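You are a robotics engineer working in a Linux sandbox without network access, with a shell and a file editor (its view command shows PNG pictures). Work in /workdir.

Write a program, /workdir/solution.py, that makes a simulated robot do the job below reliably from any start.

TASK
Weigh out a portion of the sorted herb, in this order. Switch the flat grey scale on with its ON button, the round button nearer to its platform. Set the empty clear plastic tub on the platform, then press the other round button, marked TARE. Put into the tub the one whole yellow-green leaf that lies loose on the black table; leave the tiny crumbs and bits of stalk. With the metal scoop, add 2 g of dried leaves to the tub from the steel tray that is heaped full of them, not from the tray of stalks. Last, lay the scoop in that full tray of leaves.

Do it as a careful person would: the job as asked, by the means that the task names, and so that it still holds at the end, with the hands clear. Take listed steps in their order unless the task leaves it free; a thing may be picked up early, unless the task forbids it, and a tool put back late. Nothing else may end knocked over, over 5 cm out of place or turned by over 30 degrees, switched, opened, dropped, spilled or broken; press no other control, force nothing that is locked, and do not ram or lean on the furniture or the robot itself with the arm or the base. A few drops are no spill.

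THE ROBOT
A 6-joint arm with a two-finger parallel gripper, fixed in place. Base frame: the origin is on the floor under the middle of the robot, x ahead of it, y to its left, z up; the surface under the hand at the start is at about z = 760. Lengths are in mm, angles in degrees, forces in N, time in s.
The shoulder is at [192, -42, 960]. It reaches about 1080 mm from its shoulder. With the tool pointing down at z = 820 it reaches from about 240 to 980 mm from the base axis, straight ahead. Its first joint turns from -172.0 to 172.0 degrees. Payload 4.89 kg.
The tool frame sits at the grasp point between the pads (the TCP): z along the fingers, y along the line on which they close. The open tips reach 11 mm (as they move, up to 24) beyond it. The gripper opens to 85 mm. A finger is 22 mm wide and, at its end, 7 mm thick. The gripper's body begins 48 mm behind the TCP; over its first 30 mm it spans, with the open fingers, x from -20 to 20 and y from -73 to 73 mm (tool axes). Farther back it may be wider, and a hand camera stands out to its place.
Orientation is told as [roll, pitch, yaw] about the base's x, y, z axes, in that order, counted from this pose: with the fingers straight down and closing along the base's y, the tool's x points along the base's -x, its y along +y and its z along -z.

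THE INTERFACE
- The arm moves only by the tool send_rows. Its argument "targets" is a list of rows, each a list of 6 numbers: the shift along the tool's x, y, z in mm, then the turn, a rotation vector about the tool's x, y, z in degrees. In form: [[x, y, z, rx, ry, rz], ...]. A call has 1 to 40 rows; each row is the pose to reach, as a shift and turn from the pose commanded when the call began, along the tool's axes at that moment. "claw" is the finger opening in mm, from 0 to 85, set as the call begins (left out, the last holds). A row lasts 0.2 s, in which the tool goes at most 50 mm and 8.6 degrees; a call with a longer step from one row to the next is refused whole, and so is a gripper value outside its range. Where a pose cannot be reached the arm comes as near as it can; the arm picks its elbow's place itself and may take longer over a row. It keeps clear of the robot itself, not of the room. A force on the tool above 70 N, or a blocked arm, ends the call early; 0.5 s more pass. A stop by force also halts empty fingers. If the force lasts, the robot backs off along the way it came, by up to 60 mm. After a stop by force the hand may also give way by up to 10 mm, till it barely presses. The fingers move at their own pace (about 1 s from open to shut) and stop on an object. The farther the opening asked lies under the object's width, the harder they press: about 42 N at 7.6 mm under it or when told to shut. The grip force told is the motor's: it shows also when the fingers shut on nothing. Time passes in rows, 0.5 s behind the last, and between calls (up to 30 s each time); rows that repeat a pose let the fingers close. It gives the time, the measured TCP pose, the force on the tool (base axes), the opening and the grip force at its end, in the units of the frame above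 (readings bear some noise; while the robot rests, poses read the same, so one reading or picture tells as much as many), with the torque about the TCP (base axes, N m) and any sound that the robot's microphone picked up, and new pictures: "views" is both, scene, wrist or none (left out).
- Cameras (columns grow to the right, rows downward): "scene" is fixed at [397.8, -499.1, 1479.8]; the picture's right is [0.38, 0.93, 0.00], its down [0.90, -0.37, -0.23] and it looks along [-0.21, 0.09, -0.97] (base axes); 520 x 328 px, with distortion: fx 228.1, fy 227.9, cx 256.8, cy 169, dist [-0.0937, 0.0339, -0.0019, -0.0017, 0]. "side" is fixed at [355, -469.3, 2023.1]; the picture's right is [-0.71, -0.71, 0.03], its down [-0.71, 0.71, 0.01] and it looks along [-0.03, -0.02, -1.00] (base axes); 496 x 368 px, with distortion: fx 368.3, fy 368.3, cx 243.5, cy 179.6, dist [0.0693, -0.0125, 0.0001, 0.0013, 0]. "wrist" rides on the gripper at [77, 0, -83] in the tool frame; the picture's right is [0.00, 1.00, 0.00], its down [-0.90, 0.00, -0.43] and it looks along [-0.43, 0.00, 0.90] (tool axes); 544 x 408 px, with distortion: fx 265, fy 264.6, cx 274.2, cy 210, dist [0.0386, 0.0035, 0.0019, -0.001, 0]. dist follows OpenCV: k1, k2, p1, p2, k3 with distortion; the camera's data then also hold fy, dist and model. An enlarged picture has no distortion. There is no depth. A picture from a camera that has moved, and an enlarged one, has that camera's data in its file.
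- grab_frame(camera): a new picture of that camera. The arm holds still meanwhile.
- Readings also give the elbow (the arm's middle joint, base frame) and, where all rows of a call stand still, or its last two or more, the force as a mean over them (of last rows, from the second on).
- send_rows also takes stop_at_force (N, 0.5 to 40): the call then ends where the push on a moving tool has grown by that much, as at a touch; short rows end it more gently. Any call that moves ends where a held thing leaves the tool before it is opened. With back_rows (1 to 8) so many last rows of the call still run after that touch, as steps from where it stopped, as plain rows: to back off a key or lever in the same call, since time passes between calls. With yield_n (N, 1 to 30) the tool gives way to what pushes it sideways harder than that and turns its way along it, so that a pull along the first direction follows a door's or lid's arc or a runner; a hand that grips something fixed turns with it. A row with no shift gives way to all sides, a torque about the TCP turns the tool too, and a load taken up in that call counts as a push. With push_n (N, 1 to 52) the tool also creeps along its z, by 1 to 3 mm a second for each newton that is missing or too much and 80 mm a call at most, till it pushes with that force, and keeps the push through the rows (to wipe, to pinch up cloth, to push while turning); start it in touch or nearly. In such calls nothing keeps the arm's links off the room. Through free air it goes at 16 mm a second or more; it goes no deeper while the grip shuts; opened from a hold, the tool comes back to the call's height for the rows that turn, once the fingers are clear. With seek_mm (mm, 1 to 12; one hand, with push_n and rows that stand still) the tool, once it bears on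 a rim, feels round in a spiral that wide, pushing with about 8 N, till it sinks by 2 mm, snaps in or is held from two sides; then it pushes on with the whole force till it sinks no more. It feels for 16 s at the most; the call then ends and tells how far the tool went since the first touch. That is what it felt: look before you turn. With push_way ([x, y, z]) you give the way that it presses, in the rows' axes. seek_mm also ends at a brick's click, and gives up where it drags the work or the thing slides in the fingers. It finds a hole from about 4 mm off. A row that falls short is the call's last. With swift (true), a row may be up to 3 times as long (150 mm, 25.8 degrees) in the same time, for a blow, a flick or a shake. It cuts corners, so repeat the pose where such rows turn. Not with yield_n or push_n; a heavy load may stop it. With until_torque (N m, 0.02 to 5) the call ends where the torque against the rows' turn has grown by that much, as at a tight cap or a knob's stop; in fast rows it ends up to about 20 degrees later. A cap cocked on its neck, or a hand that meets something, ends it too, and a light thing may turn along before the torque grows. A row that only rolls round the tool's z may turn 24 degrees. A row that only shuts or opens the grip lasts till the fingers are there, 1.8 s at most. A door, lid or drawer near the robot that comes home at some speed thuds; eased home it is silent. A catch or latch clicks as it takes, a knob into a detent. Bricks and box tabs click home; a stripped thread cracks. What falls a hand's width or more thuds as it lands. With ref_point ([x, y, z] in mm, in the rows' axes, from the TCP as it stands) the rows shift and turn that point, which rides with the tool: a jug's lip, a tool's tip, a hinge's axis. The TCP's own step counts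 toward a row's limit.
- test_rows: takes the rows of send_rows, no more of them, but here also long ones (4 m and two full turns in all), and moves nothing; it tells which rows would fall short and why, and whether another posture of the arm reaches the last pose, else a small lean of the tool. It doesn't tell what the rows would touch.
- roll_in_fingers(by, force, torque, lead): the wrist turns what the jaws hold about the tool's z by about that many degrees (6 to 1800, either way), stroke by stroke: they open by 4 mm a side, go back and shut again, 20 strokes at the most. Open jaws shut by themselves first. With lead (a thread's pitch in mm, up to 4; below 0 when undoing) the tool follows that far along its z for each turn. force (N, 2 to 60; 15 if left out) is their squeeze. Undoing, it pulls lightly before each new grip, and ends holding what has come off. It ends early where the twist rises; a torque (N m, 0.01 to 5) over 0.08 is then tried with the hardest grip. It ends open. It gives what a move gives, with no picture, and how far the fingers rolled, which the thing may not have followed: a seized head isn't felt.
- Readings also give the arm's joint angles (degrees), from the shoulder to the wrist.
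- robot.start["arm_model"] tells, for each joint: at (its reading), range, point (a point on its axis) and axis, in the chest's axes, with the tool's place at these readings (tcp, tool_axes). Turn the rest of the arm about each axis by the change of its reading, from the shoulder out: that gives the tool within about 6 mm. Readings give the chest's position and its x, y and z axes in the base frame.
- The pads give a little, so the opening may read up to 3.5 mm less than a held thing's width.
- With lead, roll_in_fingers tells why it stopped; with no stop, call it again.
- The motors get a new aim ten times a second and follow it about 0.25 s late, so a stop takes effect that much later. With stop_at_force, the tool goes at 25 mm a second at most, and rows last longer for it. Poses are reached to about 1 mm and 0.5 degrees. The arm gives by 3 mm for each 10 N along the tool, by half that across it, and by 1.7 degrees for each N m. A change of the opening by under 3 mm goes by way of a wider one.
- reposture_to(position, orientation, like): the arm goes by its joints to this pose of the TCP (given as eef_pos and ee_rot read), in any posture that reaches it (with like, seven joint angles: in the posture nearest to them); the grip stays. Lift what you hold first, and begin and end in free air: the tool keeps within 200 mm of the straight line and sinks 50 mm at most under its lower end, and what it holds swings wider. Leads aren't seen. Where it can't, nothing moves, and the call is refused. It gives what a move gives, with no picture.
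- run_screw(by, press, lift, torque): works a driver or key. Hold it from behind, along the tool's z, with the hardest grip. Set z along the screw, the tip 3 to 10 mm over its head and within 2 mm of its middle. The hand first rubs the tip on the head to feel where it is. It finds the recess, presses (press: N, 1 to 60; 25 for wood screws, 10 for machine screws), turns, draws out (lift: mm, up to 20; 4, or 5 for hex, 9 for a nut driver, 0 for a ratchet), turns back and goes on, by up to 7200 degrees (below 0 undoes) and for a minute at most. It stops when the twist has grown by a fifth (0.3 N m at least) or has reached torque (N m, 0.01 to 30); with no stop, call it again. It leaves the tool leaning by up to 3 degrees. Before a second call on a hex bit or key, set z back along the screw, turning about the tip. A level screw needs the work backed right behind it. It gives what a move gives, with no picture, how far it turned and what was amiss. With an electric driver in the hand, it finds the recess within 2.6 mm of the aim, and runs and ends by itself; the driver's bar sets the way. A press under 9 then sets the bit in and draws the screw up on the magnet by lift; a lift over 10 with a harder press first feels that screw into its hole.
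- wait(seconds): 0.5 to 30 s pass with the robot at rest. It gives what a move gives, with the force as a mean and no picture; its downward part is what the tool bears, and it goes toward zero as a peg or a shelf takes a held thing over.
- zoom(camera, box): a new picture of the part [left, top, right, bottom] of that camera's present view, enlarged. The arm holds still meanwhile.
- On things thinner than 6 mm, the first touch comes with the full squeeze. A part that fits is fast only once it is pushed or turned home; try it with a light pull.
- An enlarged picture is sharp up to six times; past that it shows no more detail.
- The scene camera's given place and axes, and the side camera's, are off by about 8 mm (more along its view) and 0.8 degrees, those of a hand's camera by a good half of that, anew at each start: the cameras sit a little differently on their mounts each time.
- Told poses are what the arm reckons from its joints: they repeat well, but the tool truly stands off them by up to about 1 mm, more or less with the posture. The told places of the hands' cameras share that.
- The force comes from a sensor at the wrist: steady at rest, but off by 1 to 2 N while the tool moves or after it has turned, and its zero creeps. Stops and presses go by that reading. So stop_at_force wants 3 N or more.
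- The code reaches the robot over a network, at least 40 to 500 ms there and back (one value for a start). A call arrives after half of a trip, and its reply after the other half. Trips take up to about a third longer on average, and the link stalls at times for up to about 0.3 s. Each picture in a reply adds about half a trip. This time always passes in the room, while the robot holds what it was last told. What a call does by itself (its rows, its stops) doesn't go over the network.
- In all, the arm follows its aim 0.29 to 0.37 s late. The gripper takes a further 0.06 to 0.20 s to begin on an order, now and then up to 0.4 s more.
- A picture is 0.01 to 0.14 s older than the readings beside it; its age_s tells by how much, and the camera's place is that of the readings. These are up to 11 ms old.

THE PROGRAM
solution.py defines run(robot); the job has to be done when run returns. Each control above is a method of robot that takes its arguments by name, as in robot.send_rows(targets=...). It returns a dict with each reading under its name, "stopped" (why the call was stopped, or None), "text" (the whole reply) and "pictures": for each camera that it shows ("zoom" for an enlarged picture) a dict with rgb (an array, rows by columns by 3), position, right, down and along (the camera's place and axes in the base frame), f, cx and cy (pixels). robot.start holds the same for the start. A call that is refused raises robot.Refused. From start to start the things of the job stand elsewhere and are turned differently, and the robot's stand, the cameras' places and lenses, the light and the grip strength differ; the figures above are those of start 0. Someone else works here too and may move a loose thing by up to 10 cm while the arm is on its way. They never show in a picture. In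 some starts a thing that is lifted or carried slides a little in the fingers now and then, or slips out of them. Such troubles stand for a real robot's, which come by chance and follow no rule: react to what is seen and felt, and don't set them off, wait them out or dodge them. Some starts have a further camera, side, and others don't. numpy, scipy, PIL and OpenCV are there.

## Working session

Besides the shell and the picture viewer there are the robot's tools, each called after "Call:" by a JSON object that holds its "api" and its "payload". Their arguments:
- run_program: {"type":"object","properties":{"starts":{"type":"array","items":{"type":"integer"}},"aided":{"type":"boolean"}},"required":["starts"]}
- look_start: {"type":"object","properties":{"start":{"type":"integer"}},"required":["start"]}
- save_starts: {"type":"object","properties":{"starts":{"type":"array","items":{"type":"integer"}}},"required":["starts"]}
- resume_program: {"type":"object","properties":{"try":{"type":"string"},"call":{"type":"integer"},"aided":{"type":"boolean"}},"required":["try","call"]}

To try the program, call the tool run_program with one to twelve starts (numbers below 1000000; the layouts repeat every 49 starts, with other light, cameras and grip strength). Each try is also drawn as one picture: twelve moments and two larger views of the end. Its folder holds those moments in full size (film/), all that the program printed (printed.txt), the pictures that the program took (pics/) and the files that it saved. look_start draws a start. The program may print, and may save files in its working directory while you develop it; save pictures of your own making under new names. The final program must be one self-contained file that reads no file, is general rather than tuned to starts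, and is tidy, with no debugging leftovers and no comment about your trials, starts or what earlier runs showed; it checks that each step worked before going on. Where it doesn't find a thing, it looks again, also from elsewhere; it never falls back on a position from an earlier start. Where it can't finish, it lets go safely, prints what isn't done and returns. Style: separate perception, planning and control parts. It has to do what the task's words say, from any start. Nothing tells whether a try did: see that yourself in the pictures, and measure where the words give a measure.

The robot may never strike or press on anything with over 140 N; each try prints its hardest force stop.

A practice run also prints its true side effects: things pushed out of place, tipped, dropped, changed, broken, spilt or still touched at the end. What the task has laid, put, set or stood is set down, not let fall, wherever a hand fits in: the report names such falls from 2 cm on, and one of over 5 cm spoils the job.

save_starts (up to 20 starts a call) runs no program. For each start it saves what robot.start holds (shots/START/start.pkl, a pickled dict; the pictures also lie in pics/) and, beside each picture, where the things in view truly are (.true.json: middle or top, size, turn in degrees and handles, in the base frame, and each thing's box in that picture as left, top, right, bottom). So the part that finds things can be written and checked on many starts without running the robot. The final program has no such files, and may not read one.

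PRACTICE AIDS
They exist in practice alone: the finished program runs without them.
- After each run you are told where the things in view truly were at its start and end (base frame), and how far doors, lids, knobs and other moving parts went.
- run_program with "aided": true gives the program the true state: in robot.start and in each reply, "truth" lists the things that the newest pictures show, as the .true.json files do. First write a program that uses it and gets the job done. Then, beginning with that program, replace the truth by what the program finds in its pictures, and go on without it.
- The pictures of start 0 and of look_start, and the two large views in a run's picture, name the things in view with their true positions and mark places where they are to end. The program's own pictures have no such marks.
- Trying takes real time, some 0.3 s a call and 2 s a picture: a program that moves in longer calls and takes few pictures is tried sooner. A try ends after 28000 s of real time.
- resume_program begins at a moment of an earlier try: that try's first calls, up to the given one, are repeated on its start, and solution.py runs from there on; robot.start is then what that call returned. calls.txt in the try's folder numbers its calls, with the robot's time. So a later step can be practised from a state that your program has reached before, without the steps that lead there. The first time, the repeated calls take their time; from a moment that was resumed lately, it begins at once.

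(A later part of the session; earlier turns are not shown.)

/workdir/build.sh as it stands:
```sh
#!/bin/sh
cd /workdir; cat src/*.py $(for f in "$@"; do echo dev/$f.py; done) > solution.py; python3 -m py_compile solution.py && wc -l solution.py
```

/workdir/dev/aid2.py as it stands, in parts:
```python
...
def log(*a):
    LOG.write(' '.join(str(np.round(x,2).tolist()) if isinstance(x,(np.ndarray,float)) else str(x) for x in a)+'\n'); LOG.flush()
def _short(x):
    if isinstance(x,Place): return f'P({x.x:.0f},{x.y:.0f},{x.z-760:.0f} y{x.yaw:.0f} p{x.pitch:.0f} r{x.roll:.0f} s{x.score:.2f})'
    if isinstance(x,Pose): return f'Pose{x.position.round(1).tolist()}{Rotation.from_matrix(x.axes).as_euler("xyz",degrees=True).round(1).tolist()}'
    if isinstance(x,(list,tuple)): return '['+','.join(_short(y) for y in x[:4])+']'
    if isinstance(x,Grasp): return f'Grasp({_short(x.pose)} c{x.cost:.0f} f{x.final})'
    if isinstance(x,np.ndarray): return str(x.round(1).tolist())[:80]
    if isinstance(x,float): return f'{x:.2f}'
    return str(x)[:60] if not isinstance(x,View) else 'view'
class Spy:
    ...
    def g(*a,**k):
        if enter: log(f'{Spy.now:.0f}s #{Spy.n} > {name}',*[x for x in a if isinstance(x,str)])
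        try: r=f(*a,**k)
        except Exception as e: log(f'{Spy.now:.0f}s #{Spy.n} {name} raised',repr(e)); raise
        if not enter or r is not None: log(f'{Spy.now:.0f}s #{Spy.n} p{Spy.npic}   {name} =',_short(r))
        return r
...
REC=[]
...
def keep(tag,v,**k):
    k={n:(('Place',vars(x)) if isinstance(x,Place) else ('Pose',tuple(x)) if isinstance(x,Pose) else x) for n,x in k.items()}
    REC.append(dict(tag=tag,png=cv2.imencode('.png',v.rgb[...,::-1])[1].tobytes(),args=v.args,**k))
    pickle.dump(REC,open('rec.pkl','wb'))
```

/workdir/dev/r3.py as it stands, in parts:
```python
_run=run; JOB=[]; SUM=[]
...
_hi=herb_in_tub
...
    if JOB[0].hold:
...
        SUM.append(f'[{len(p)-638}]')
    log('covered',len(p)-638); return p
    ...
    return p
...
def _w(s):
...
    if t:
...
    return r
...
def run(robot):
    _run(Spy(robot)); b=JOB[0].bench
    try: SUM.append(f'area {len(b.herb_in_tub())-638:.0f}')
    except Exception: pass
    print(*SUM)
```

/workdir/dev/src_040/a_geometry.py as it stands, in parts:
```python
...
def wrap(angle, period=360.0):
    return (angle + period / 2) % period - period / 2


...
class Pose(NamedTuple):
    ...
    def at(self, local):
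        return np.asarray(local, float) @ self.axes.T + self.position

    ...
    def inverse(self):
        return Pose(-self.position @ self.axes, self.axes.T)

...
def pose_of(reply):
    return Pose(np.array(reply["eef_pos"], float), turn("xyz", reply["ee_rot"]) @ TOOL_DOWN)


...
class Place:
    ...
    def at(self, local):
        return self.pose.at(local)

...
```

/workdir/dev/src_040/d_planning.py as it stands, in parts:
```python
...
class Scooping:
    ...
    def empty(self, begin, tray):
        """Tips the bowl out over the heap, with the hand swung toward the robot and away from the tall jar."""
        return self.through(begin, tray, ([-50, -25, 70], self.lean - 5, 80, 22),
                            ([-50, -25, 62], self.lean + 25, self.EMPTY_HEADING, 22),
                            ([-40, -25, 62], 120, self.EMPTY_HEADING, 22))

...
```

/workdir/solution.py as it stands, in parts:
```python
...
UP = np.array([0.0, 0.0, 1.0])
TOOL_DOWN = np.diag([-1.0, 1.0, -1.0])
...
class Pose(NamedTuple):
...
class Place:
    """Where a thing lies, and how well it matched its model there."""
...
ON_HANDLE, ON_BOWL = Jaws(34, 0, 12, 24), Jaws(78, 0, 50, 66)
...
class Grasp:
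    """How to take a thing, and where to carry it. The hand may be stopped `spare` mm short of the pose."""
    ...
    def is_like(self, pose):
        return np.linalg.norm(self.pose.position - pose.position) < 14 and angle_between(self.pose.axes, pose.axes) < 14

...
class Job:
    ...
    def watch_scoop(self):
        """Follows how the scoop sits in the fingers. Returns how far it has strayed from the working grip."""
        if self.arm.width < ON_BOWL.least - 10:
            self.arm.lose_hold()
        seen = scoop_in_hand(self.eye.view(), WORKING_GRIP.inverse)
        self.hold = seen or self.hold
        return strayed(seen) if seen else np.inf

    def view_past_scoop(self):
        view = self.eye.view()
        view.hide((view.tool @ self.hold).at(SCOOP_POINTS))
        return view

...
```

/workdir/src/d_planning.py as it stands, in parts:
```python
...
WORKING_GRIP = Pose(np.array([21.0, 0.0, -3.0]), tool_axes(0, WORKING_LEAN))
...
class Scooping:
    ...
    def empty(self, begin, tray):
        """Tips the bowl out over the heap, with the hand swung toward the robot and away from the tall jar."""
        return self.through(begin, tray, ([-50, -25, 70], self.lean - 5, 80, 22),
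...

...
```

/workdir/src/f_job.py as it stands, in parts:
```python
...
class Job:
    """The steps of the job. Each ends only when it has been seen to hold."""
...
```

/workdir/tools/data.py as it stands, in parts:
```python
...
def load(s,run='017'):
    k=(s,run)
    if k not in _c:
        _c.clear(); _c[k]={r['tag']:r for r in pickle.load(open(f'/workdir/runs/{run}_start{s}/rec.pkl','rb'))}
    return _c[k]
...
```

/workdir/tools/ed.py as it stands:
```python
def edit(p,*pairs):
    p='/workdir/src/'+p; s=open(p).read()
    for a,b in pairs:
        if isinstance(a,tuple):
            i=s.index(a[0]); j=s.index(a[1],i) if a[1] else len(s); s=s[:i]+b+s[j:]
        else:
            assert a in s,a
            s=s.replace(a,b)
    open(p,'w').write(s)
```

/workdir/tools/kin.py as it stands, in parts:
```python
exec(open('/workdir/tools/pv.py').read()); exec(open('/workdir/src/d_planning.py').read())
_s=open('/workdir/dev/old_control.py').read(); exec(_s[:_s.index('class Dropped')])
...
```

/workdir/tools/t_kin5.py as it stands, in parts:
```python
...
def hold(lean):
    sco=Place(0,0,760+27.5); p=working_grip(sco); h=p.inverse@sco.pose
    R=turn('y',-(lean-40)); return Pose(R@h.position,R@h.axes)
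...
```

```bash
cd /workdir && cat > /tmp/e3.py <<'E'
exec(open('/workdir/tools/ed.py').read())
edit('d_planning.py',
('''([-50, -25, 70], self.lean - 5, 80, 22),
                            ([-50, -25, 62], self.lean + 25, self.EMPTY_HEADING, 22),
                            ([-40, -25, 62], 120, self.EMPTY_HEADING, 22))''','''([-50, -25, 70], self.lean - 5, 80, 22),
                            ([-50, -25, 65], self.lean + 25, self.EMPTY_HEADING, 22),
                            ([-40, -25, 69], 120, self.EMPTY_HEADING, 22))'''),
('''([-50, -25, 62], self.lean + 25, self.EMPTY_HEADING, 22),
                            ([-50, -25, 70]''','''([-50, -25, 65], self.lean + 25, self.EMPTY_HEADING, 22),
                            ([-50, -25, 70]'''))
E
grep -n "\-25, 6" src/d_planning.py; python3 /tmp/e3.py; grep -n "\-25, 6" src/d_planning.py
python3 - <<'E'
s=open('/workdir/dev/r3.py').read()
s=s.replace('''def herb_in_tub(v,t,g):
    p=_hi(v,t,g)
    if JOB[0].hold: keep(f'tub{len(REC)}',v,tub=t,grey=g); SUM.append(f'[{len(p)-638}]')''','''def herb_in_tub(vs,t,g):
    p=_hi(vs,t,g)
    if JOB[0].hold:
        for v in vs: keep(f'tub{len(REC)}',v,tub=t,grey=g)
        SUM.append(f'[{len(p)-638}]')''')
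s=s.replace('''def run(robot):''','''_ws=Job.watch_scoop
def _w(s):
    r=_ws(s); e=Rotation.from_matrix(s.hold.axes).as_euler('xyz',degrees=True); g=s.hold.inverse.position
    t=[x for x in (s.arm.reply.get('truth') or []) if 'scoop' in x.get('name','')]; o=''
    if t:
        inv=(pose_of(s.arm.reply)@WORKING_GRIP.inverse).inverse; c=inv.at(t[0]['centre']); h=inv.at(t[0]['handles'][0]) if t[0].get('handles') else c*0
        o=f"true centre {c.round(0)} handle {h.round(0)} slope {np.degrees(np.arctan2(c[2]-h[2],c[0]-h[0])):.0f} tilt {t[0].get('tilt')}"
    log(f'SEAT {r:.2f} roll {wrap(e[0]-180):.0f} lean {-e[1]:.0f} yaw {e[2]:.0f} x {g[0]:.0f} z {g[2]:.0f} |',o)
    if r>1: SUM.append(f'~{r:.1f}')
    return r
Job.watch_scoop=_w
_tk=Job.take_hold
def _t(s,j,n):
    if n=='scoop': SUM.append('G')
    return _tk(s,j,n)
Job.take_hold=_t
def run(robot):''')
open('/workdir/dev/r3.py','w').write(s)
E
./build.sh aid2 r3; python3 - <<'E'
import pickle
r=pickle.load(open('/workdir/shots/0/start.pkl','rb')); print(r.keys())
E
grep -n "truth" tools/data.py dev/*.py | head
```

```text
349:                            ([-50, -25, 62], self.lean + 25, self.EMPTY_HEADING, 22),
350:                            ([-40, -25, 62], 120, self.EMPTY_HEADING, 22))
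353:        return self.through(begin, tray, ([-50, -25, 62], self.lean + 25, self.EMPTY_HEADING, 22),
349:                            ([-50, -25, 65], self.lean + 25, self.EMPTY_HEADING, 22),
350:                            ([-40, -25, 69], 120, self.EMPTY_HEADING, 22))
353:        return self.through(begin, tray, ([-50, -25, 65], self.lean + 25, self.EMPTY_HEADING, 22),
1967 solution.py
dict_keys(['stopped', 'text', 'time_s', 'eef_pos', 'ee_rot', 'wrist_force', 'moment', 'width', 'gripper_force', 'joint angles', 'elbow', 'chest position', 'chest axes', 'pictures', 'arm_model'])
dev/aid.py:7:        for t in r.get('truth') or []: s.T[t['name']+('_top' if 'top' in t else '')]=t
dev/e1.py:2:    a=Arm(robot); print(robot.start.keys()); print(robot.start['truth'])
dev/e1.py:3:    T=a.truth
dev/e15.py:4:    REC.append(dict(tag=tag,pic=p,eef_pos=a.reply['eef_pos'],ee_rot=a.reply['ee_rot'],width=a.reply['width'],truth=dict(robot.T),keys=list(r.keys())))
dev/e2.py:5:    a=Arm(robot); T=a.truth
dev/e3.py:2:    a=Arm(robot); T=a.truth
dev/e4.py:2:    a=Arm(robot); T=a.truth
dev/e4.py:19:    print(a.last['text']); print([ (t['name']) for t in a.last['truth']])
dev/e4.py:23:    print(a.last['text']); print(a.last['truth'])
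dev/e5.py:2:    a=Arm(robot); T=a.truth
```

Call:
{"api": "run_program", "payload": {"starts": [26,35,21,9,0,29], "aided": true}}

```text
start 26: the program crashed; ended at 63 s after 39 calls; force stops 0; side effects: none; picture: runs/041_start26/film.png
truly, at the start (base frame, mm): scale power button middle [226.0, -529.0, 777.0], slid to -0.0 (shut 0.0, open 2.0); weighing tub middle [33.0, -650.0, 782.0], turned 175.0 degrees; scale platform top [305.0, -588.0, 781.0], turned -135.0 degrees; scale tare button middle [210.0, -514.0, 777.0], slid to -0.0 (shut 0.0, open 2.0); stemmed leaf middle [348.0, -469.0, 763.0], turned 124.0 degrees; tea scoop middle [424.0, -297.0, 777.0], turned -47.0 degrees; herb tray middle [697.0, -563.0, 782.0], turned -135.0 degrees; herb tray top [697.0, -563.0, 763.0], turned -135.0 degrees
truly, at the end (base frame, mm): scale power button middle [226.0, -529.0, 777.0], slid to -0.0 (shut 0.0, open 2.0); weighing tub middle [33.0, -650.0, 782.0], turned 175.0 degrees; scale platform top [305.0, -588.0, 781.0], turned -135.0 degrees; scale tare button middle [210.0, -514.0, 777.0], slid to -0.0 (shut 0.0, open 2.0); stemmed leaf middle [348.0, -469.0, 763.0], turned 124.0 degrees; tea scoop middle [424.0, -297.0, 777.0], turned -47.0 degrees; herb tray middle [697.0, -563.0, 782.0], turned -135.0 degrees; herb tray top [697.0, -563.0, 763.0], turned -135.0 degrees; kitchen scale middle [283.0, -566.0, 770.0], turned -135.0 degrees; small screw lid middle [120.0, -884.0, 767.0], turned -135.0 degrees
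truly, parts that move: scale power button slides from 0 (shut) to 2 (open) mm: -0 at the start, -0 to 1.3 on the way, -0 at the end; scale tare button slides from 0 (shut) to 2 (open) mm: -0 at the start, -0 to -0 on the way, -0 at the end
Traceback (most recent call last):
  File "solution.py", line 1964, in run
    _run(Spy(robot)); b=JOB[0].bench
    ~~~~^^^^^^^^^^^^
  File "solution.py", line 1855, in run
    step()
    ~~~~^^
  File "solution.py", line 1896, in g
    try: r=f(*a,**k)
           ~^^^^^^^^
  File "solution.py", line 1591, in place_tub
    self.attempt(once)
    ~~~~~~~~~~~~^^^^^^
  File "solution.py", line 1481, in attempt
    if action():
       ~~~~~~^^
  File "solution.py", line 1581, in once
    grasp, bench.tub = self.approach("tub", find_tub, bench.tub, lambda tub: tub_grasps(tub, bench.scale))
                       ~~~~~~~~~~~~~^^^^^^^^^^^^^^^^^^^^^^^^^^^^^^^^^^^^^^^^^^^^^^^^^^^^^^^^^^^^^^^^^^^^^^
  File "solution.py", line 1541, in approach
    return self.close_in(name, find, place, plan, lambda last: self.bench.seek(name, find, last))
           ~~~~~~~~~~~~~^^^^^^^^^^^^^^^^^^^^^^^^^^^^^^^^^^^^^^^^^^^^^^^^^^^^^^^^^^^^^^^^^^^^^^^^^
  File "solution.py", line 1898, in g
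    if not enter or r is not None: log(f'{Spy.now:.0f}s #{Spy.n} p{Spy.npic}   {name} =',_short(r))
                                                                                         ~~~~~~^^^
  File "solution.py", line 1873, in _short
    if isinstance(x,(list,tuple)): return '['+','.join(_short(y) for y in x[:4])+']'
                                              ~~~~~~~~^^^^^^^^^^^^^^^^^^^^^^^^^^
  File "solution.py", line 1873, in <genexpr>
    if isinstance(x,(list,tuple)): return '['+','.join(_short(y) for y in x[:4])+']'
                                                       ~~~~~~^^^
  File "solution.py", line 1874, in _short
    if isinstance(x,Grasp): return f'Grasp({_short(x.pose)} c{x.cost:.0f} f{x.final})'
                                                                            ^^^^^^^
AttributeError: 'Grasp' object has no attribute 'final'

start 35: the program crashed; ended at 70 s after 44 calls; force stops 0; side effects: none; picture: runs/041_start35/film.png
truly, at the start (base frame, mm): scale power button middle [584.0, -315.0, 777.0], slid to -0.0 (shut 0.0, open 2.0); weighing tub middle [533.0, -573.0, 782.0], turned 60.0 degrees; scale platform top [681.0, -300.0, 781.0], turned -90.0 degrees; scale tare button middle [562.0, -315.0, 777.0], slid to -0.0 (shut 0.0, open 2.0); stemmed leaf middle [705.0, -177.0, 763.0], turned 18.0 degrees; tea scoop middle [666.0, -28.0, 777.0], turned 71.0 degrees; herb tray middle [941.0, -6.0, 782.0], turned -90.0 degrees; herb tray top [941.0, -6.0, 763.0], turned -90.0 degrees; stalk end middle [739.0, -8.0, 761.0], turned -55.0 degrees; stalk end middle [752.0, -202.0, 761.0], turned 60.0 degrees; kitchen scale middle [650.0, -300.0, 770.0], turned -90.0 degrees; stalk end middle [740.0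, 164.0, 761.0], turned 10.0 degrees; leaf jar middle [888.0, 241.0, 886.0], turned -78.0 degrees; stalk tray middle [966.0, -235.0, 782.0], turned -90.0 degrees
truly, at the end (base frame, mm): scale power button middle [584.0, -315.0, 777.0], slid to -0.0 (shut 0.0, open 2.0); weighing tub middle [554.0, -643.0, 782.0], turned 60.0 degrees; scale platform top [681.0, -300.0, 781.0], turned -90.0 degrees; scale tare button middle [562.0, -315.0, 777.0], slid to -0.0 (shut 0.0, open 2.0); stemmed leaf middle [705.0, -177.0, 763.0], turned 18.0 degrees; tea scoop middle [666.0, -28.0, 777.0], turned 71.0 degrees; herb tray middle [941.0, -6.0, 782.0], turned -90.0 degrees; herb tray top [941.0, -6.0, 763.0], turned -90.0 degrees; small screw lid middle [760.0, -640.0, 767.0], turned -90.0 degrees; filter bag pack middle [600.0, -900.0, 773.0]; kitchen scale middle [650.0, -300.0, 770.0], turned -90.0 degrees; open packing jar middle [825.0, -715.0, 812.0], turned -75.0 degrees
truly, parts that move: scale power button slides from 0 (shut) to 2 (open) mm: -0 at the start, -0 to 1.3 on the way, -0 at the end; scale tare button slides from 0 (shut) to 2 (open) mm: -0 at the start, -0 to -0 on the way, -0 at the end; syrup pump slides from 0 (shut) to 13 (open) mm: -0 at the start, -0 to -0 on the way, -0 at the end
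Traceback (most recent call last):
  File "solution.py", line 1964, in run
    _run(Spy(robot)); b=JOB[0].bench
    ~~~~^^^^^^^^^^^^
  File "solution.py", line 1855, in run
    step()
    ~~~~^^
  File "solution.py", line 1896, in g
    try: r=f(*a,**k)
           ~^^^^^^^^
  File "solution.py", line 1591, in place_tub
    self.attempt(once)
    ~~~~~~~~~~~~^^^^^^
  File "solution.py", line 1481, in attempt
    if action():
       ~~~~~~^^
  File "solution.py", line 1581, in once
    grasp, bench.tub = self.approach("tub", find_tub, bench.tub, lambda tub: tub_grasps(tub, bench.scale))
                       ~~~~~~~~~~~~~^^^^^^^^^^^^^^^^^^^^^^^^^^^^^^^^^^^^^^^^^^^^^^^^^^^^^^^^^^^^^^^^^^^^^^
  File "solution.py", line 1541, in approach
    return self.close_in(name, find, place, plan, lambda last: self.bench.seek(name, find, last))
           ~~~~~~~~~~~~~^^^^^^^^^^^^^^^^^^^^^^^^^^^^^^^^^^^^^^^^^^^^^^^^^^^^^^^^^^^^^^^^^^^^^^^^^
  File "solution.py", line 1898, in g
    if not enter or r is not None: log(f'{Spy.now:.0f}s #{Spy.n} p{Spy.npic}   {name} =',_short(r))
                                                                                         ~~~~~~^^^
  File "solution.py", line 1873, in _short
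    if isinstance(x,(list,tuple)): return '['+','.join(_short(y) for y in x[:4])+']'
                                              ~~~~~~~~^^^^^^^^^^^^^^^^^^^^^^^^^^
  File "solution.py", line 1873, in <genexpr>
    if isinstance(x,(list,tuple)): return '['+','.join(_short(y) for y in x[:4])+']'
                                                       ~~~~~~^^^
  File "solution.py", line 1874, in _short
    if isinstance(x,Grasp): return f'Grasp({_short(x.pose)} c{x.cost:.0f} f{x.final})'
                                                                            ^^^^^^^
AttributeError: 'Grasp' object has no attribute 'final'

start 21: the program crashed; ended at 50 s after 45 calls; force stops 0; side effects: none; picture: runs/041_start21/film.png
truly, at the start (base frame, mm): scale power button middle [190.0, -564.0, 777.0], slid to -0.0 (shut 0.0, open 2.0); weighing tub middle [28.0, -733.0, 782.0], turned 37.0 degrees; scale platform top [270.0, -623.0, 781.0], turned -135.0 degrees; stemmed leaf middle [596.0, -342.0, 763.0], turned -16.0 degrees; tea scoop middle [296.0, -331.0, 777.0], turned -89.0 degrees; herb tray middle [661.0, -599.0, 782.0], turned -135.0 degrees; herb tray top [661.0, -599.0, 763.0], turned -135.0 degrees; filter bag pack middle [-212.0, -990.0, 773.0]; small screw lid middle [85.0, -919.0, 767.0], turned -135.0 degrees
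truly, at the end (base frame, mm): scale power button middle [190.0, -564.0, 777.0], slid to -0.0 (shut 0.0, open 2.0); weighing tub middle [28.0, -733.0, 782.0], turned 37.0 degrees; scale platform top [270.0, -623.0, 781.0], turned -135.0 degrees; scale tare button middle [175.0, -549.0, 777.0], slid to -0.0 (shut 0.0, open 2.0); stemmed leaf middle [596.0, -342.0, 763.0], turned -16.0 degrees; tea scoop middle [296.0, -331.0, 777.0], turned -89.0 degrees; herb tray middle [661.0, -599.0, 782.0], turned -135.0 degrees; herb tray top [661.0, -599.0, 763.0], turned -135.0 degrees; small screw lid middle [85.0, -919.0, 767.0], turned -135.0 degrees; open packing jar middle [78.0, -1018.0, 812.0], turned -120.0 degrees; filter bag pack middle [-212.0, -990.0, 773.0]; kitchen scale middle [248.0, -601.0, 770.0], turned -135.0 degrees; wide funnel middle [110.0, -1149.0, 798.0], turned -135.0 degrees; syrup pump middle [264.0, -1084.0, 924.0], slid to -0.0 (shut 0.0, open 13.0); syrup bottle middle [276.0, -1096.0, 826.0], turned -135.0 degrees
truly, parts that move: scale power button slides from 0 (shut) to 2 (open) mm: -0 at the start, -0 to 1.3 on the way, -0 at the end; scale tare button slides from 0 (shut) to 2 (open) mm: -0 at the start, -0 to -0 on the way, -0 at the end; syrup pump slides from 0 (shut) to 13 (open) mm: -0 at the start, -0 to -0 on the way, -0 at the end
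Traceback (most recent call last):
  File "solution.py", line 1964, in run
    _run(Spy(robot)); b=JOB[0].bench
    ~~~~^^^^^^^^^^^^
  File "solution.py", line 1855, in run
    step()
    ~~~~^^
  File "solution.py", line 1896, in g
    try: r=f(*a,**k)
           ~^^^^^^^^
  File "solution.py", line 1591, in place_tub
    self.attempt(once)
    ~~~~~~~~~~~~^^^^^^
  File "solution.py", line 1481, in attempt
    if action():
       ~~~~~~^^
  File "solution.py", line 1581, in once
    grasp, bench.tub = self.approach("tub", find_tub, bench.tub, lambda tub: tub_grasps(tub, bench.scale))
                       ~~~~~~~~~~~~~^^^^^^^^^^^^^^^^^^^^^^^^^^^^^^^^^^^^^^^^^^^^^^^^^^^^^^^^^^^^^^^^^^^^^^
  File "solution.py", line 1541, in approach
    return self.close_in(name, find, place, plan, lambda last: self.bench.seek(name, find, last))
           ~~~~~~~~~~~~~^^^^^^^^^^^^^^^^^^^^^^^^^^^^^^^^^^^^^^^^^^^^^^^^^^^^^^^^^^^^^^^^^^^^^^^^^
  File "solution.py", line 1898, in g
    if not enter or r is not None: log(f'{Spy.now:.0f}s #{Spy.n} p{Spy.npic}   {name} =',_short(r))
                                                                                         ~~~~~~^^^
  File "solution.py", line 1873, in _short
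    if isinstance(x,(list,tuple)): return '['+','.join(_short(y) for y in x[:4])+']'
                                              ~~~~~~~~^^^^^^^^^^^^^^^^^^^^^^^^^^
  File "solution.py", line 1873, in <genexpr>
    if isinstance(x,(list,tuple)): return '['+','.join(_short(y) for y in x[:4])+']'
                                                       ~~~~~~^^^
  File "solution.py", line 1874, in _short
    if isinstance(x,Grasp): return f'Grasp({_short(x.pose)} c{x.cost:.0f} f{x.final})'
                                                                            ^^^^^^^
AttributeError: 'Grasp' object has no attribute 'final'

start 9: the program crashed; ended at 56 s after 39 calls; force stops 0; side effects: none; picture: runs/041_start9/film.png
truly, at the start (base frame, mm): scale power button middle [190.0, -564.0, 777.0], slid to -0.0 (shut 0.0, open 2.0); weighing tub middle [15.0, -675.0, 782.0], turned 72.0 degrees; scale platform top [270.0, -623.0, 781.0], turned -135.0 degrees; scale tare button middle [175.0, -549.0, 777.0], slid to -0.0 (shut 0.0, open 2.0); stemmed leaf middle [494.0, -275.0, 763.0], turned -171.0 degrees; tea scoop middle [562.0, -179.0, 777.0], turned 134.0 degrees; herb tray middle [661.0, -599.0, 782.0], turned -135.0 degrees; herb tray top [661.0, -599.0, 763.0], turned -135.0 degrees; kitchen scale middle [248.0, -601.0, 770.0], turned -135.0 degrees
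truly, at the end (base frame, mm): scale power button middle [190.0, -564.0, 777.0], slid to -0.0 (shut 0.0, open 2.0); weighing tub middle [15.0, -675.0, 782.0], turned 72.0 degrees; scale platform top [270.0, -623.0, 781.0], turned -135.0 degrees; scale tare button middle [175.0, -549.0, 777.0], slid to -0.0 (shut 0.0, open 2.0); stemmed leaf middle [494.0, -275.0, 763.0], turned -171.0 degrees; tea scoop middle [562.0, -179.0, 777.0], turned 134.0 degrees; herb tray middle [661.0, -599.0, 782.0], turned -135.0 degrees; herb tray top [661.0, -599.0, 763.0], turned -135.0 degrees; kitchen scale middle [248.0, -601.0, 770.0], turned -135.0 degrees; small screw lid middle [85.0, -919.0, 767.0], turned -135.0 degrees; open packing jar middle [78.0, -1018.0, 812.0], turned -120.0 degrees
truly, parts that move: scale power button slides from 0 (shut) to 2 (open) mm: -0 at the start, -0 to 1.2 on the way, -0 at the end; scale tare button slides from 0 (shut) to 2 (open) mm: -0 at the start, -0 to -0 on the way, -0 at the end; syrup pump slides from 0 (shut) to 13 (open) mm: -0 at the start, -0 to -0 on the way, -0 at the end
Traceback (most recent call last):
  File "solution.py", line 1964, in run
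    _run(Spy(robot)); b=JOB[0].bench
    ~~~~^^^^^^^^^^^^
  File "solution.py", line 1855, in run
    step()
    ~~~~^^
  File "solution.py", line 1896, in g
    try: r=f(*a,**k)
           ~^^^^^^^^
  File "solution.py", line 1591, in place_tub
    self.attempt(once)
    ~~~~~~~~~~~~^^^^^^
  File "solution.py", line 1481, in attempt
    if action():
       ~~~~~~^^
  File "solution.py", line 1581, in once
    grasp, bench.tub = self.approach("tub", find_tub, bench.tub, lambda tub: tub_grasps(tub, bench.scale))
                       ~~~~~~~~~~~~~^^^^^^^^^^^^^^^^^^^^^^^^^^^^^^^^^^^^^^^^^^^^^^^^^^^^^^^^^^^^^^^^^^^^^^
  File "solution.py", line 1541, in approach
    return self.close_in(name, find, place, plan, lambda last: self.bench.seek(name, find, last))
           ~~~~~~~~~~~~~^^^^^^^^^^^^^^^^^^^^^^^^^^^^^^^^^^^^^^^^^^^^^^^^^^^^^^^^^^^^^^^^^^^^^^^^^
  File "solution.py", line 1898, in g
    if not enter or r is not None: log(f'{Spy.now:.0f}s #{Spy.n} p{Spy.npic}   {name} =',_short(r))
                                                                                         ~~~~~~^^^
  File "solution.py", line 1873, in _short
    if isinstance(x,(list,tuple)): return '['+','.join(_short(y) for y in x[:4])+']'
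                                              ~~~~~~~~^^^^^^^^^^^^^^^^^^^^^^^^^^
  File "solution.py", line 1873, in <genexpr>
    if isinstance(x,(list,tuple)): return '['+','.join(_short(y) for y in x[:4])+']'
                                                       ~~~~~~^^^
  File "solution.py", line 1874, in _short
    if isinstance(x,Grasp): return f'Grasp({_short(x.pose)} c{x.cost:.0f} f{x.final})'
                                                                            ^^^^^^^
AttributeError: 'Grasp' object has no attribute 'final'

start 0: the program crashed; ended at 64 s after 49 calls; force stops 0; side effects: none; picture: runs/041_start0/film.png
truly, at the start (base frame, mm): scale power button middle [190.0, -564.0, 777.0], slid to -0.0 (shut 0.0, open 2.0); weighing tub middle [-13.0, -790.0, 782.0], turned -51.0 degrees; scale platform top [269.0, -623.0, 781.0], turned -135.0 degrees; scale tare button middle [175.0, -549.0, 777.0], slid to -0.0 (shut 0.0, open 2.0); stemmed leaf middle [353.0, -508.0, 763.0], turned -1.0 degrees; tea scoop middle [479.0, -139.0, 777.0], turned -102.0 degrees; herb tray middle [661.0, -599.0, 782.0], turned -135.0 degrees; herb tray top [661.0, -599.0, 763.0], turned -135.0 degrees; kitchen scale middle [247.0, -601.0, 770.0], turned -135.0 degrees
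truly, at the end (base frame, mm): scale power button middle [190.0, -564.0, 777.0], slid to -0.0 (shut 0.0, open 2.0); weighing tub middle [-13.0, -790.0, 782.0], turned -51.0 degrees; scale platform top [269.0, -623.0, 781.0], turned -135.0 degrees; scale tare button middle [175.0, -549.0, 777.0], slid to -0.0 (shut 0.0, open 2.0); stemmed leaf middle [353.0, -508.0, 763.0], turned -1.0 degrees; tea scoop middle [479.0, -139.0, 777.0], turned -102.0 degrees; herb tray middle [661.0, -599.0, 782.0], turned -135.0 degrees; herb tray top [661.0, -599.0, 763.0], turned -135.0 degrees; small screw lid middle [85.0, -919.0, 767.0], turned -135.0 degrees; kitchen scale middle [247.0, -601.0, 770.0], turned -135.0 degrees; open packing jar middle [78.0, -1018.0, 812.0], turned -120.0 degrees; filter bag pack middle [-212.0, -990.0, 773.0]; wide funnel middle [110.0, -1149.0, 798.0], turned -135.0 degrees; syrup bottle middle [276.0, -1096.0, 826.0], turned -135.0 degrees; syrup pump middle [264.0, -1084.0, 924.0], slid to -0.0 (shut 0.0, open 13.0)
truly, parts that move: scale power button slides from 0 (shut) to 2 (open) mm: -0 at the start, -0 to 1.4 on the way, -0 at the end; scale tare button slides from 0 (shut) to 2 (open) mm: -0 at the start, -0 to -0 on the way, -0 at the end; syrup pump slides from 0 (shut) to 13 (open) mm: -0 at the start, -0 to -0 on the way, -0 at the end
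Traceback (most recent call last):
  File "solution.py", line 1964, in run
    _run(Spy(robot)); b=JOB[0].bench
    ~~~~^^^^^^^^^^^^
  File "solution.py", line 1855, in run
    step()
    ~~~~^^
  File "solution.py", line 1896, in g
    try: r=f(*a,**k)
           ~^^^^^^^^
  File "solution.py", line 1591, in place_tub
    self.attempt(once)
    ~~~~~~~~~~~~^^^^^^
  File "solution.py", line 1481, in attempt
    if action():
       ~~~~~~^^
  File "solution.py", line 1581, in once
    grasp, bench.tub = self.approach("tub", find_tub, bench.tub, lambda tub: tub_grasps(tub, bench.scale))
                       ~~~~~~~~~~~~~^^^^^^^^^^^^^^^^^^^^^^^^^^^^^^^^^^^^^^^^^^^^^^^^^^^^^^^^^^^^^^^^^^^^^^
  File "solution.py", line 1541, in approach
    return self.close_in(name, find, place, plan, lambda last: self.bench.seek(name, find, last))
           ~~~~~~~~~~~~~^^^^^^^^^^^^^^^^^^^^^^^^^^^^^^^^^^^^^^^^^^^^^^^^^^^^^^^^^^^^^^^^^^^^^^^^^
  File "solution.py", line 1898, in g
    if not enter or r is not None: log(f'{Spy.now:.0f}s #{Spy.n} p{Spy.npic}   {name} =',_short(r))
                                                                                         ~~~~~~^^^
  File "solution.py", line 1873, in _short
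    if isinstance(x,(list,tuple)): return '['+','.join(_short(y) for y in x[:4])+']'
                                              ~~~~~~~~^^^^^^^^^^^^^^^^^^^^^^^^^^
  File "solution.py", line 1873, in <genexpr>
    if isinstance(x,(list,tuple)): return '['+','.join(_short(y) for y in x[:4])+']'
                                                       ~~~~~~^^^
  File "solution.py", line 1874, in _short
    if isinstance(x,Grasp): return f'Grasp({_short(x.pose)} c{x.cost:.0f} f{x.final})'
                                                                            ^^^^^^^
AttributeError: 'Grasp' object has no attribute 'final'

start 29: the program crashed; ended at 57 s after 39 calls; force stops 0; side effects: none; picture: runs/041_start29/film.png
truly, at the start (base frame, mm): scale power button middle [190.0, -494.0, 777.0], slid to -0.0 (shut 0.0, open 2.0); weighing tub middle [2.0, -641.0, 782.0], turned -22.0 degrees; scale platform top [269.0, -552.0, 781.0], turned -135.0 degrees; scale tare button middle [175.0, -478.0, 777.0], slid to -0.0 (shut 0.0, open 2.0); stemmed leaf middle [411.0, -475.0, 763.0], turned -76.0 degrees; tea scoop middle [578.0, -150.0, 777.0], turned 7.0 degrees; herb tray middle [661.0, -528.0, 782.0], turned -135.0 degrees; herb tray top [661.0, -528.0, 763.0], turned -135.0 degrees; kitchen scale middle [247.0, -530.0, 770.0], turned -135.0 degrees; small screw lid middle [85.0, -849.0, 767.0], turned -135.0 degrees
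truly, at the end (base frame, mm): scale power button middle [190.0, -494.0, 777.0], slid to -0.0 (shut 0.0, open 2.0); weighing tub middle [2.0, -641.0, 782.0], turned -22.0 degrees; scale platform top [269.0, -552.0, 781.0], turned -135.0 degrees; scale tare button middle [175.0, -478.0, 777.0], slid to -0.0 (shut 0.0, open 2.0); stemmed leaf middle [411.0, -475.0, 763.0], turned -76.0 degrees; tea scoop middle [578.0, -150.0, 777.0], turned 7.0 degrees; herb tray middle [661.0, -528.0, 782.0], turned -135.0 degrees; herb tray top [661.0, -528.0, 763.0], turned -135.0 degrees; kitchen scale middle [247.0, -530.0, 770.0], turned -135.0 degrees; small screw lid middle [85.0, -849.0, 767.0], turned -135.0 degrees; open packing jar middle [78.0, -948.0, 812.0], turned -120.0 degrees; filter bag pack middle [-212.0, -919.0, 773.0]
truly, parts that move: scale power button slides from 0 (shut) to 2 (open) mm: -0 at the start, -0 to 1.3 on the way, -0 at the end; scale tare button slides from 0 (shut) to 2 (open) mm: -0 at the start, -0 to -0 on the way, -0 at the end; syrup pump slides from 0 (shut) to 13 (open) mm: -0 at the start, -0 to -0 on the way, -0 at the end
Traceback (most recent call last):
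  File "solution.py", line 1964, in run
    _run(Spy(robot)); b=JOB[0].bench
    ~~~~^^^^^^^^^^^^
  File "solution.py", line 1855, in run
    step()
    ~~~~^^
  File "solution.py", line 1896, in g
    try: r=f(*a,**k)
           ~^^^^^^^^
  File "solution.py", line 1591, in place_tub
    self.attempt(once)
    ~~~~~~~~~~~~^^^^^^
  File "solution.py", line 1481, in attempt
    if action():
       ~~~~~~^^
  File "solution.py", line 1581, in once
    grasp, bench.tub = self.approach("tub", find_tub, bench.tub, lambda tub: tub_grasps(tub, bench.scale))
                       ~~~~~~~~~~~~~^^^^^^^^^^^^^^^^^^^^^^^^^^^^^^^^^^^^^^^^^^^^^^^^^^^^^^^^^^^^^^^^^^^^^^
  File "solution.py", line 1541, in approach
    return self.close_in(name, find, place, plan, lambda last: self.bench.seek(name, find, last))
           ~~~~~~~~~~~~~^^^^^^^^^^^^^^^^^^^^^^^^^^^^^^^^^^^^^^^^^^^^^^^^^^^^^^^^^^^^^^^^^^^^^^^^^
  File "solution.py", line 1898, in g
    if not enter or r is not None: log(f'{Spy.now:.0f}s #{Spy.n} p{Spy.npic}   {name} =',_short(r))
                                                                                         ~~~~~~^^^
  File "solution.py", line 1873, in _short
    if isinstance(x,(list,tuple)): return '['+','.join(_short(y) for y in x[:4])+']'
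                                              ~~~~~~~~^^^^^^^^^^^^^^^^^^^^^^^^^^
  File "solution.py", line 1873, in <genexpr>
    if isinstance(x,(list,tuple)): return '['+','.join(_short(y) for y in x[:4])+']'
                                                       ~~~~~~^^^
  File "solution.py", line 1874, in _short
    if isinstance(x,Grasp): return f'Grasp({_short(x.pose)} c{x.cost:.0f} f{x.final})'
                                                                            ^^^^^^^
AttributeError: 'Grasp' object has no attribute 'final'
```

```bash
cd /workdir && sed -i 's/ f{x.final})/)/' dev/aid2.py && python3 - <<'E'
s=open('/workdir/dev/r3.py').read()
s=s.replace('''    _run(Spy(robot)); b=JOB[0].bench
''','''    try: _run(Spy(robot))
    except Exception:
        import traceback; log(traceback.format_exc()); print('CRASH',traceback.format_exc()[-300:]); return
    b=JOB[0].bench
''')
open('/workdir/dev/r3.py','w').write(s)
E
./build.sh aid2 r3; mkdir -p /tmp/w && cd /tmp/w && cat > t.py <<'E'
import pickle,runpy,types,time,sys
G=runpy.run_path('/workdir/solution.py'); G=G['run'].__globals__ if G['run'].__globals__.get('np') else G
exec(open('/workdir/solution.py').read())
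R=pickle.load(open('/workdir/runs/040_start7/rec.pkl','rb'))
r=[x for x in R if x['tag'].startswith('hover')][0]
p,tool,op,mount=r['args']; p=dict(p,rgb=cv2.imdecode(np.frombuffer(r['png'],np.uint8),1)[...,::-1].copy())
tool=Pose(*tool)
st=dict(eef_pos=tool.position,ee_rot=Rotation.from_matrix(tool.axes@TOOL_DOWN.T).as_euler('xyz',degrees=True),width=op,pictures={'wrist':p},time_s=0,truth=[dict(name='tea scoop',centre=[1,2,3],handles=[[1,2,3]],tilt=3)])
j=Job(types.SimpleNamespace(start=st)); j.eye.mount=mount; j.hold=WORKING_GRIP.inverse
t=time.time(); print(j.watch_scoop(),time.time()-t)
print(_short(Grasp(tool,ON_BOWL,UP,[])), Grasp(tool,ON_BOWL,UP,[]).is_like(tool))
v=j.view_past_scoop(); print(len(herb_in_tub([v,v],Place(**r['tub'][1]),np.array([150,150,150.]))))
E
python3 t.py; cat log.txt; python3 -m pyflakes /workdir/solution.py 2>/dev/null | head
```

```text
1970 solution.py
0.7210897468604637 0.36751842498779297
Grasp(Pose[678.3, -328.1, 891.5][179.6, -45.3, 87.9] c0) True
18
0s #0 p0   scoop_in_hand = Pose[-8.6, -0.0, -6.8][177.2, -42.1, -0.7]
SEAT 0.72 roll -3 lean 42 yaw -1 x 11 z 1 | true centre [ 271.  695. -904.] handle [ 271.  695. -904.] slope 0 tilt 3
covered -620
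```

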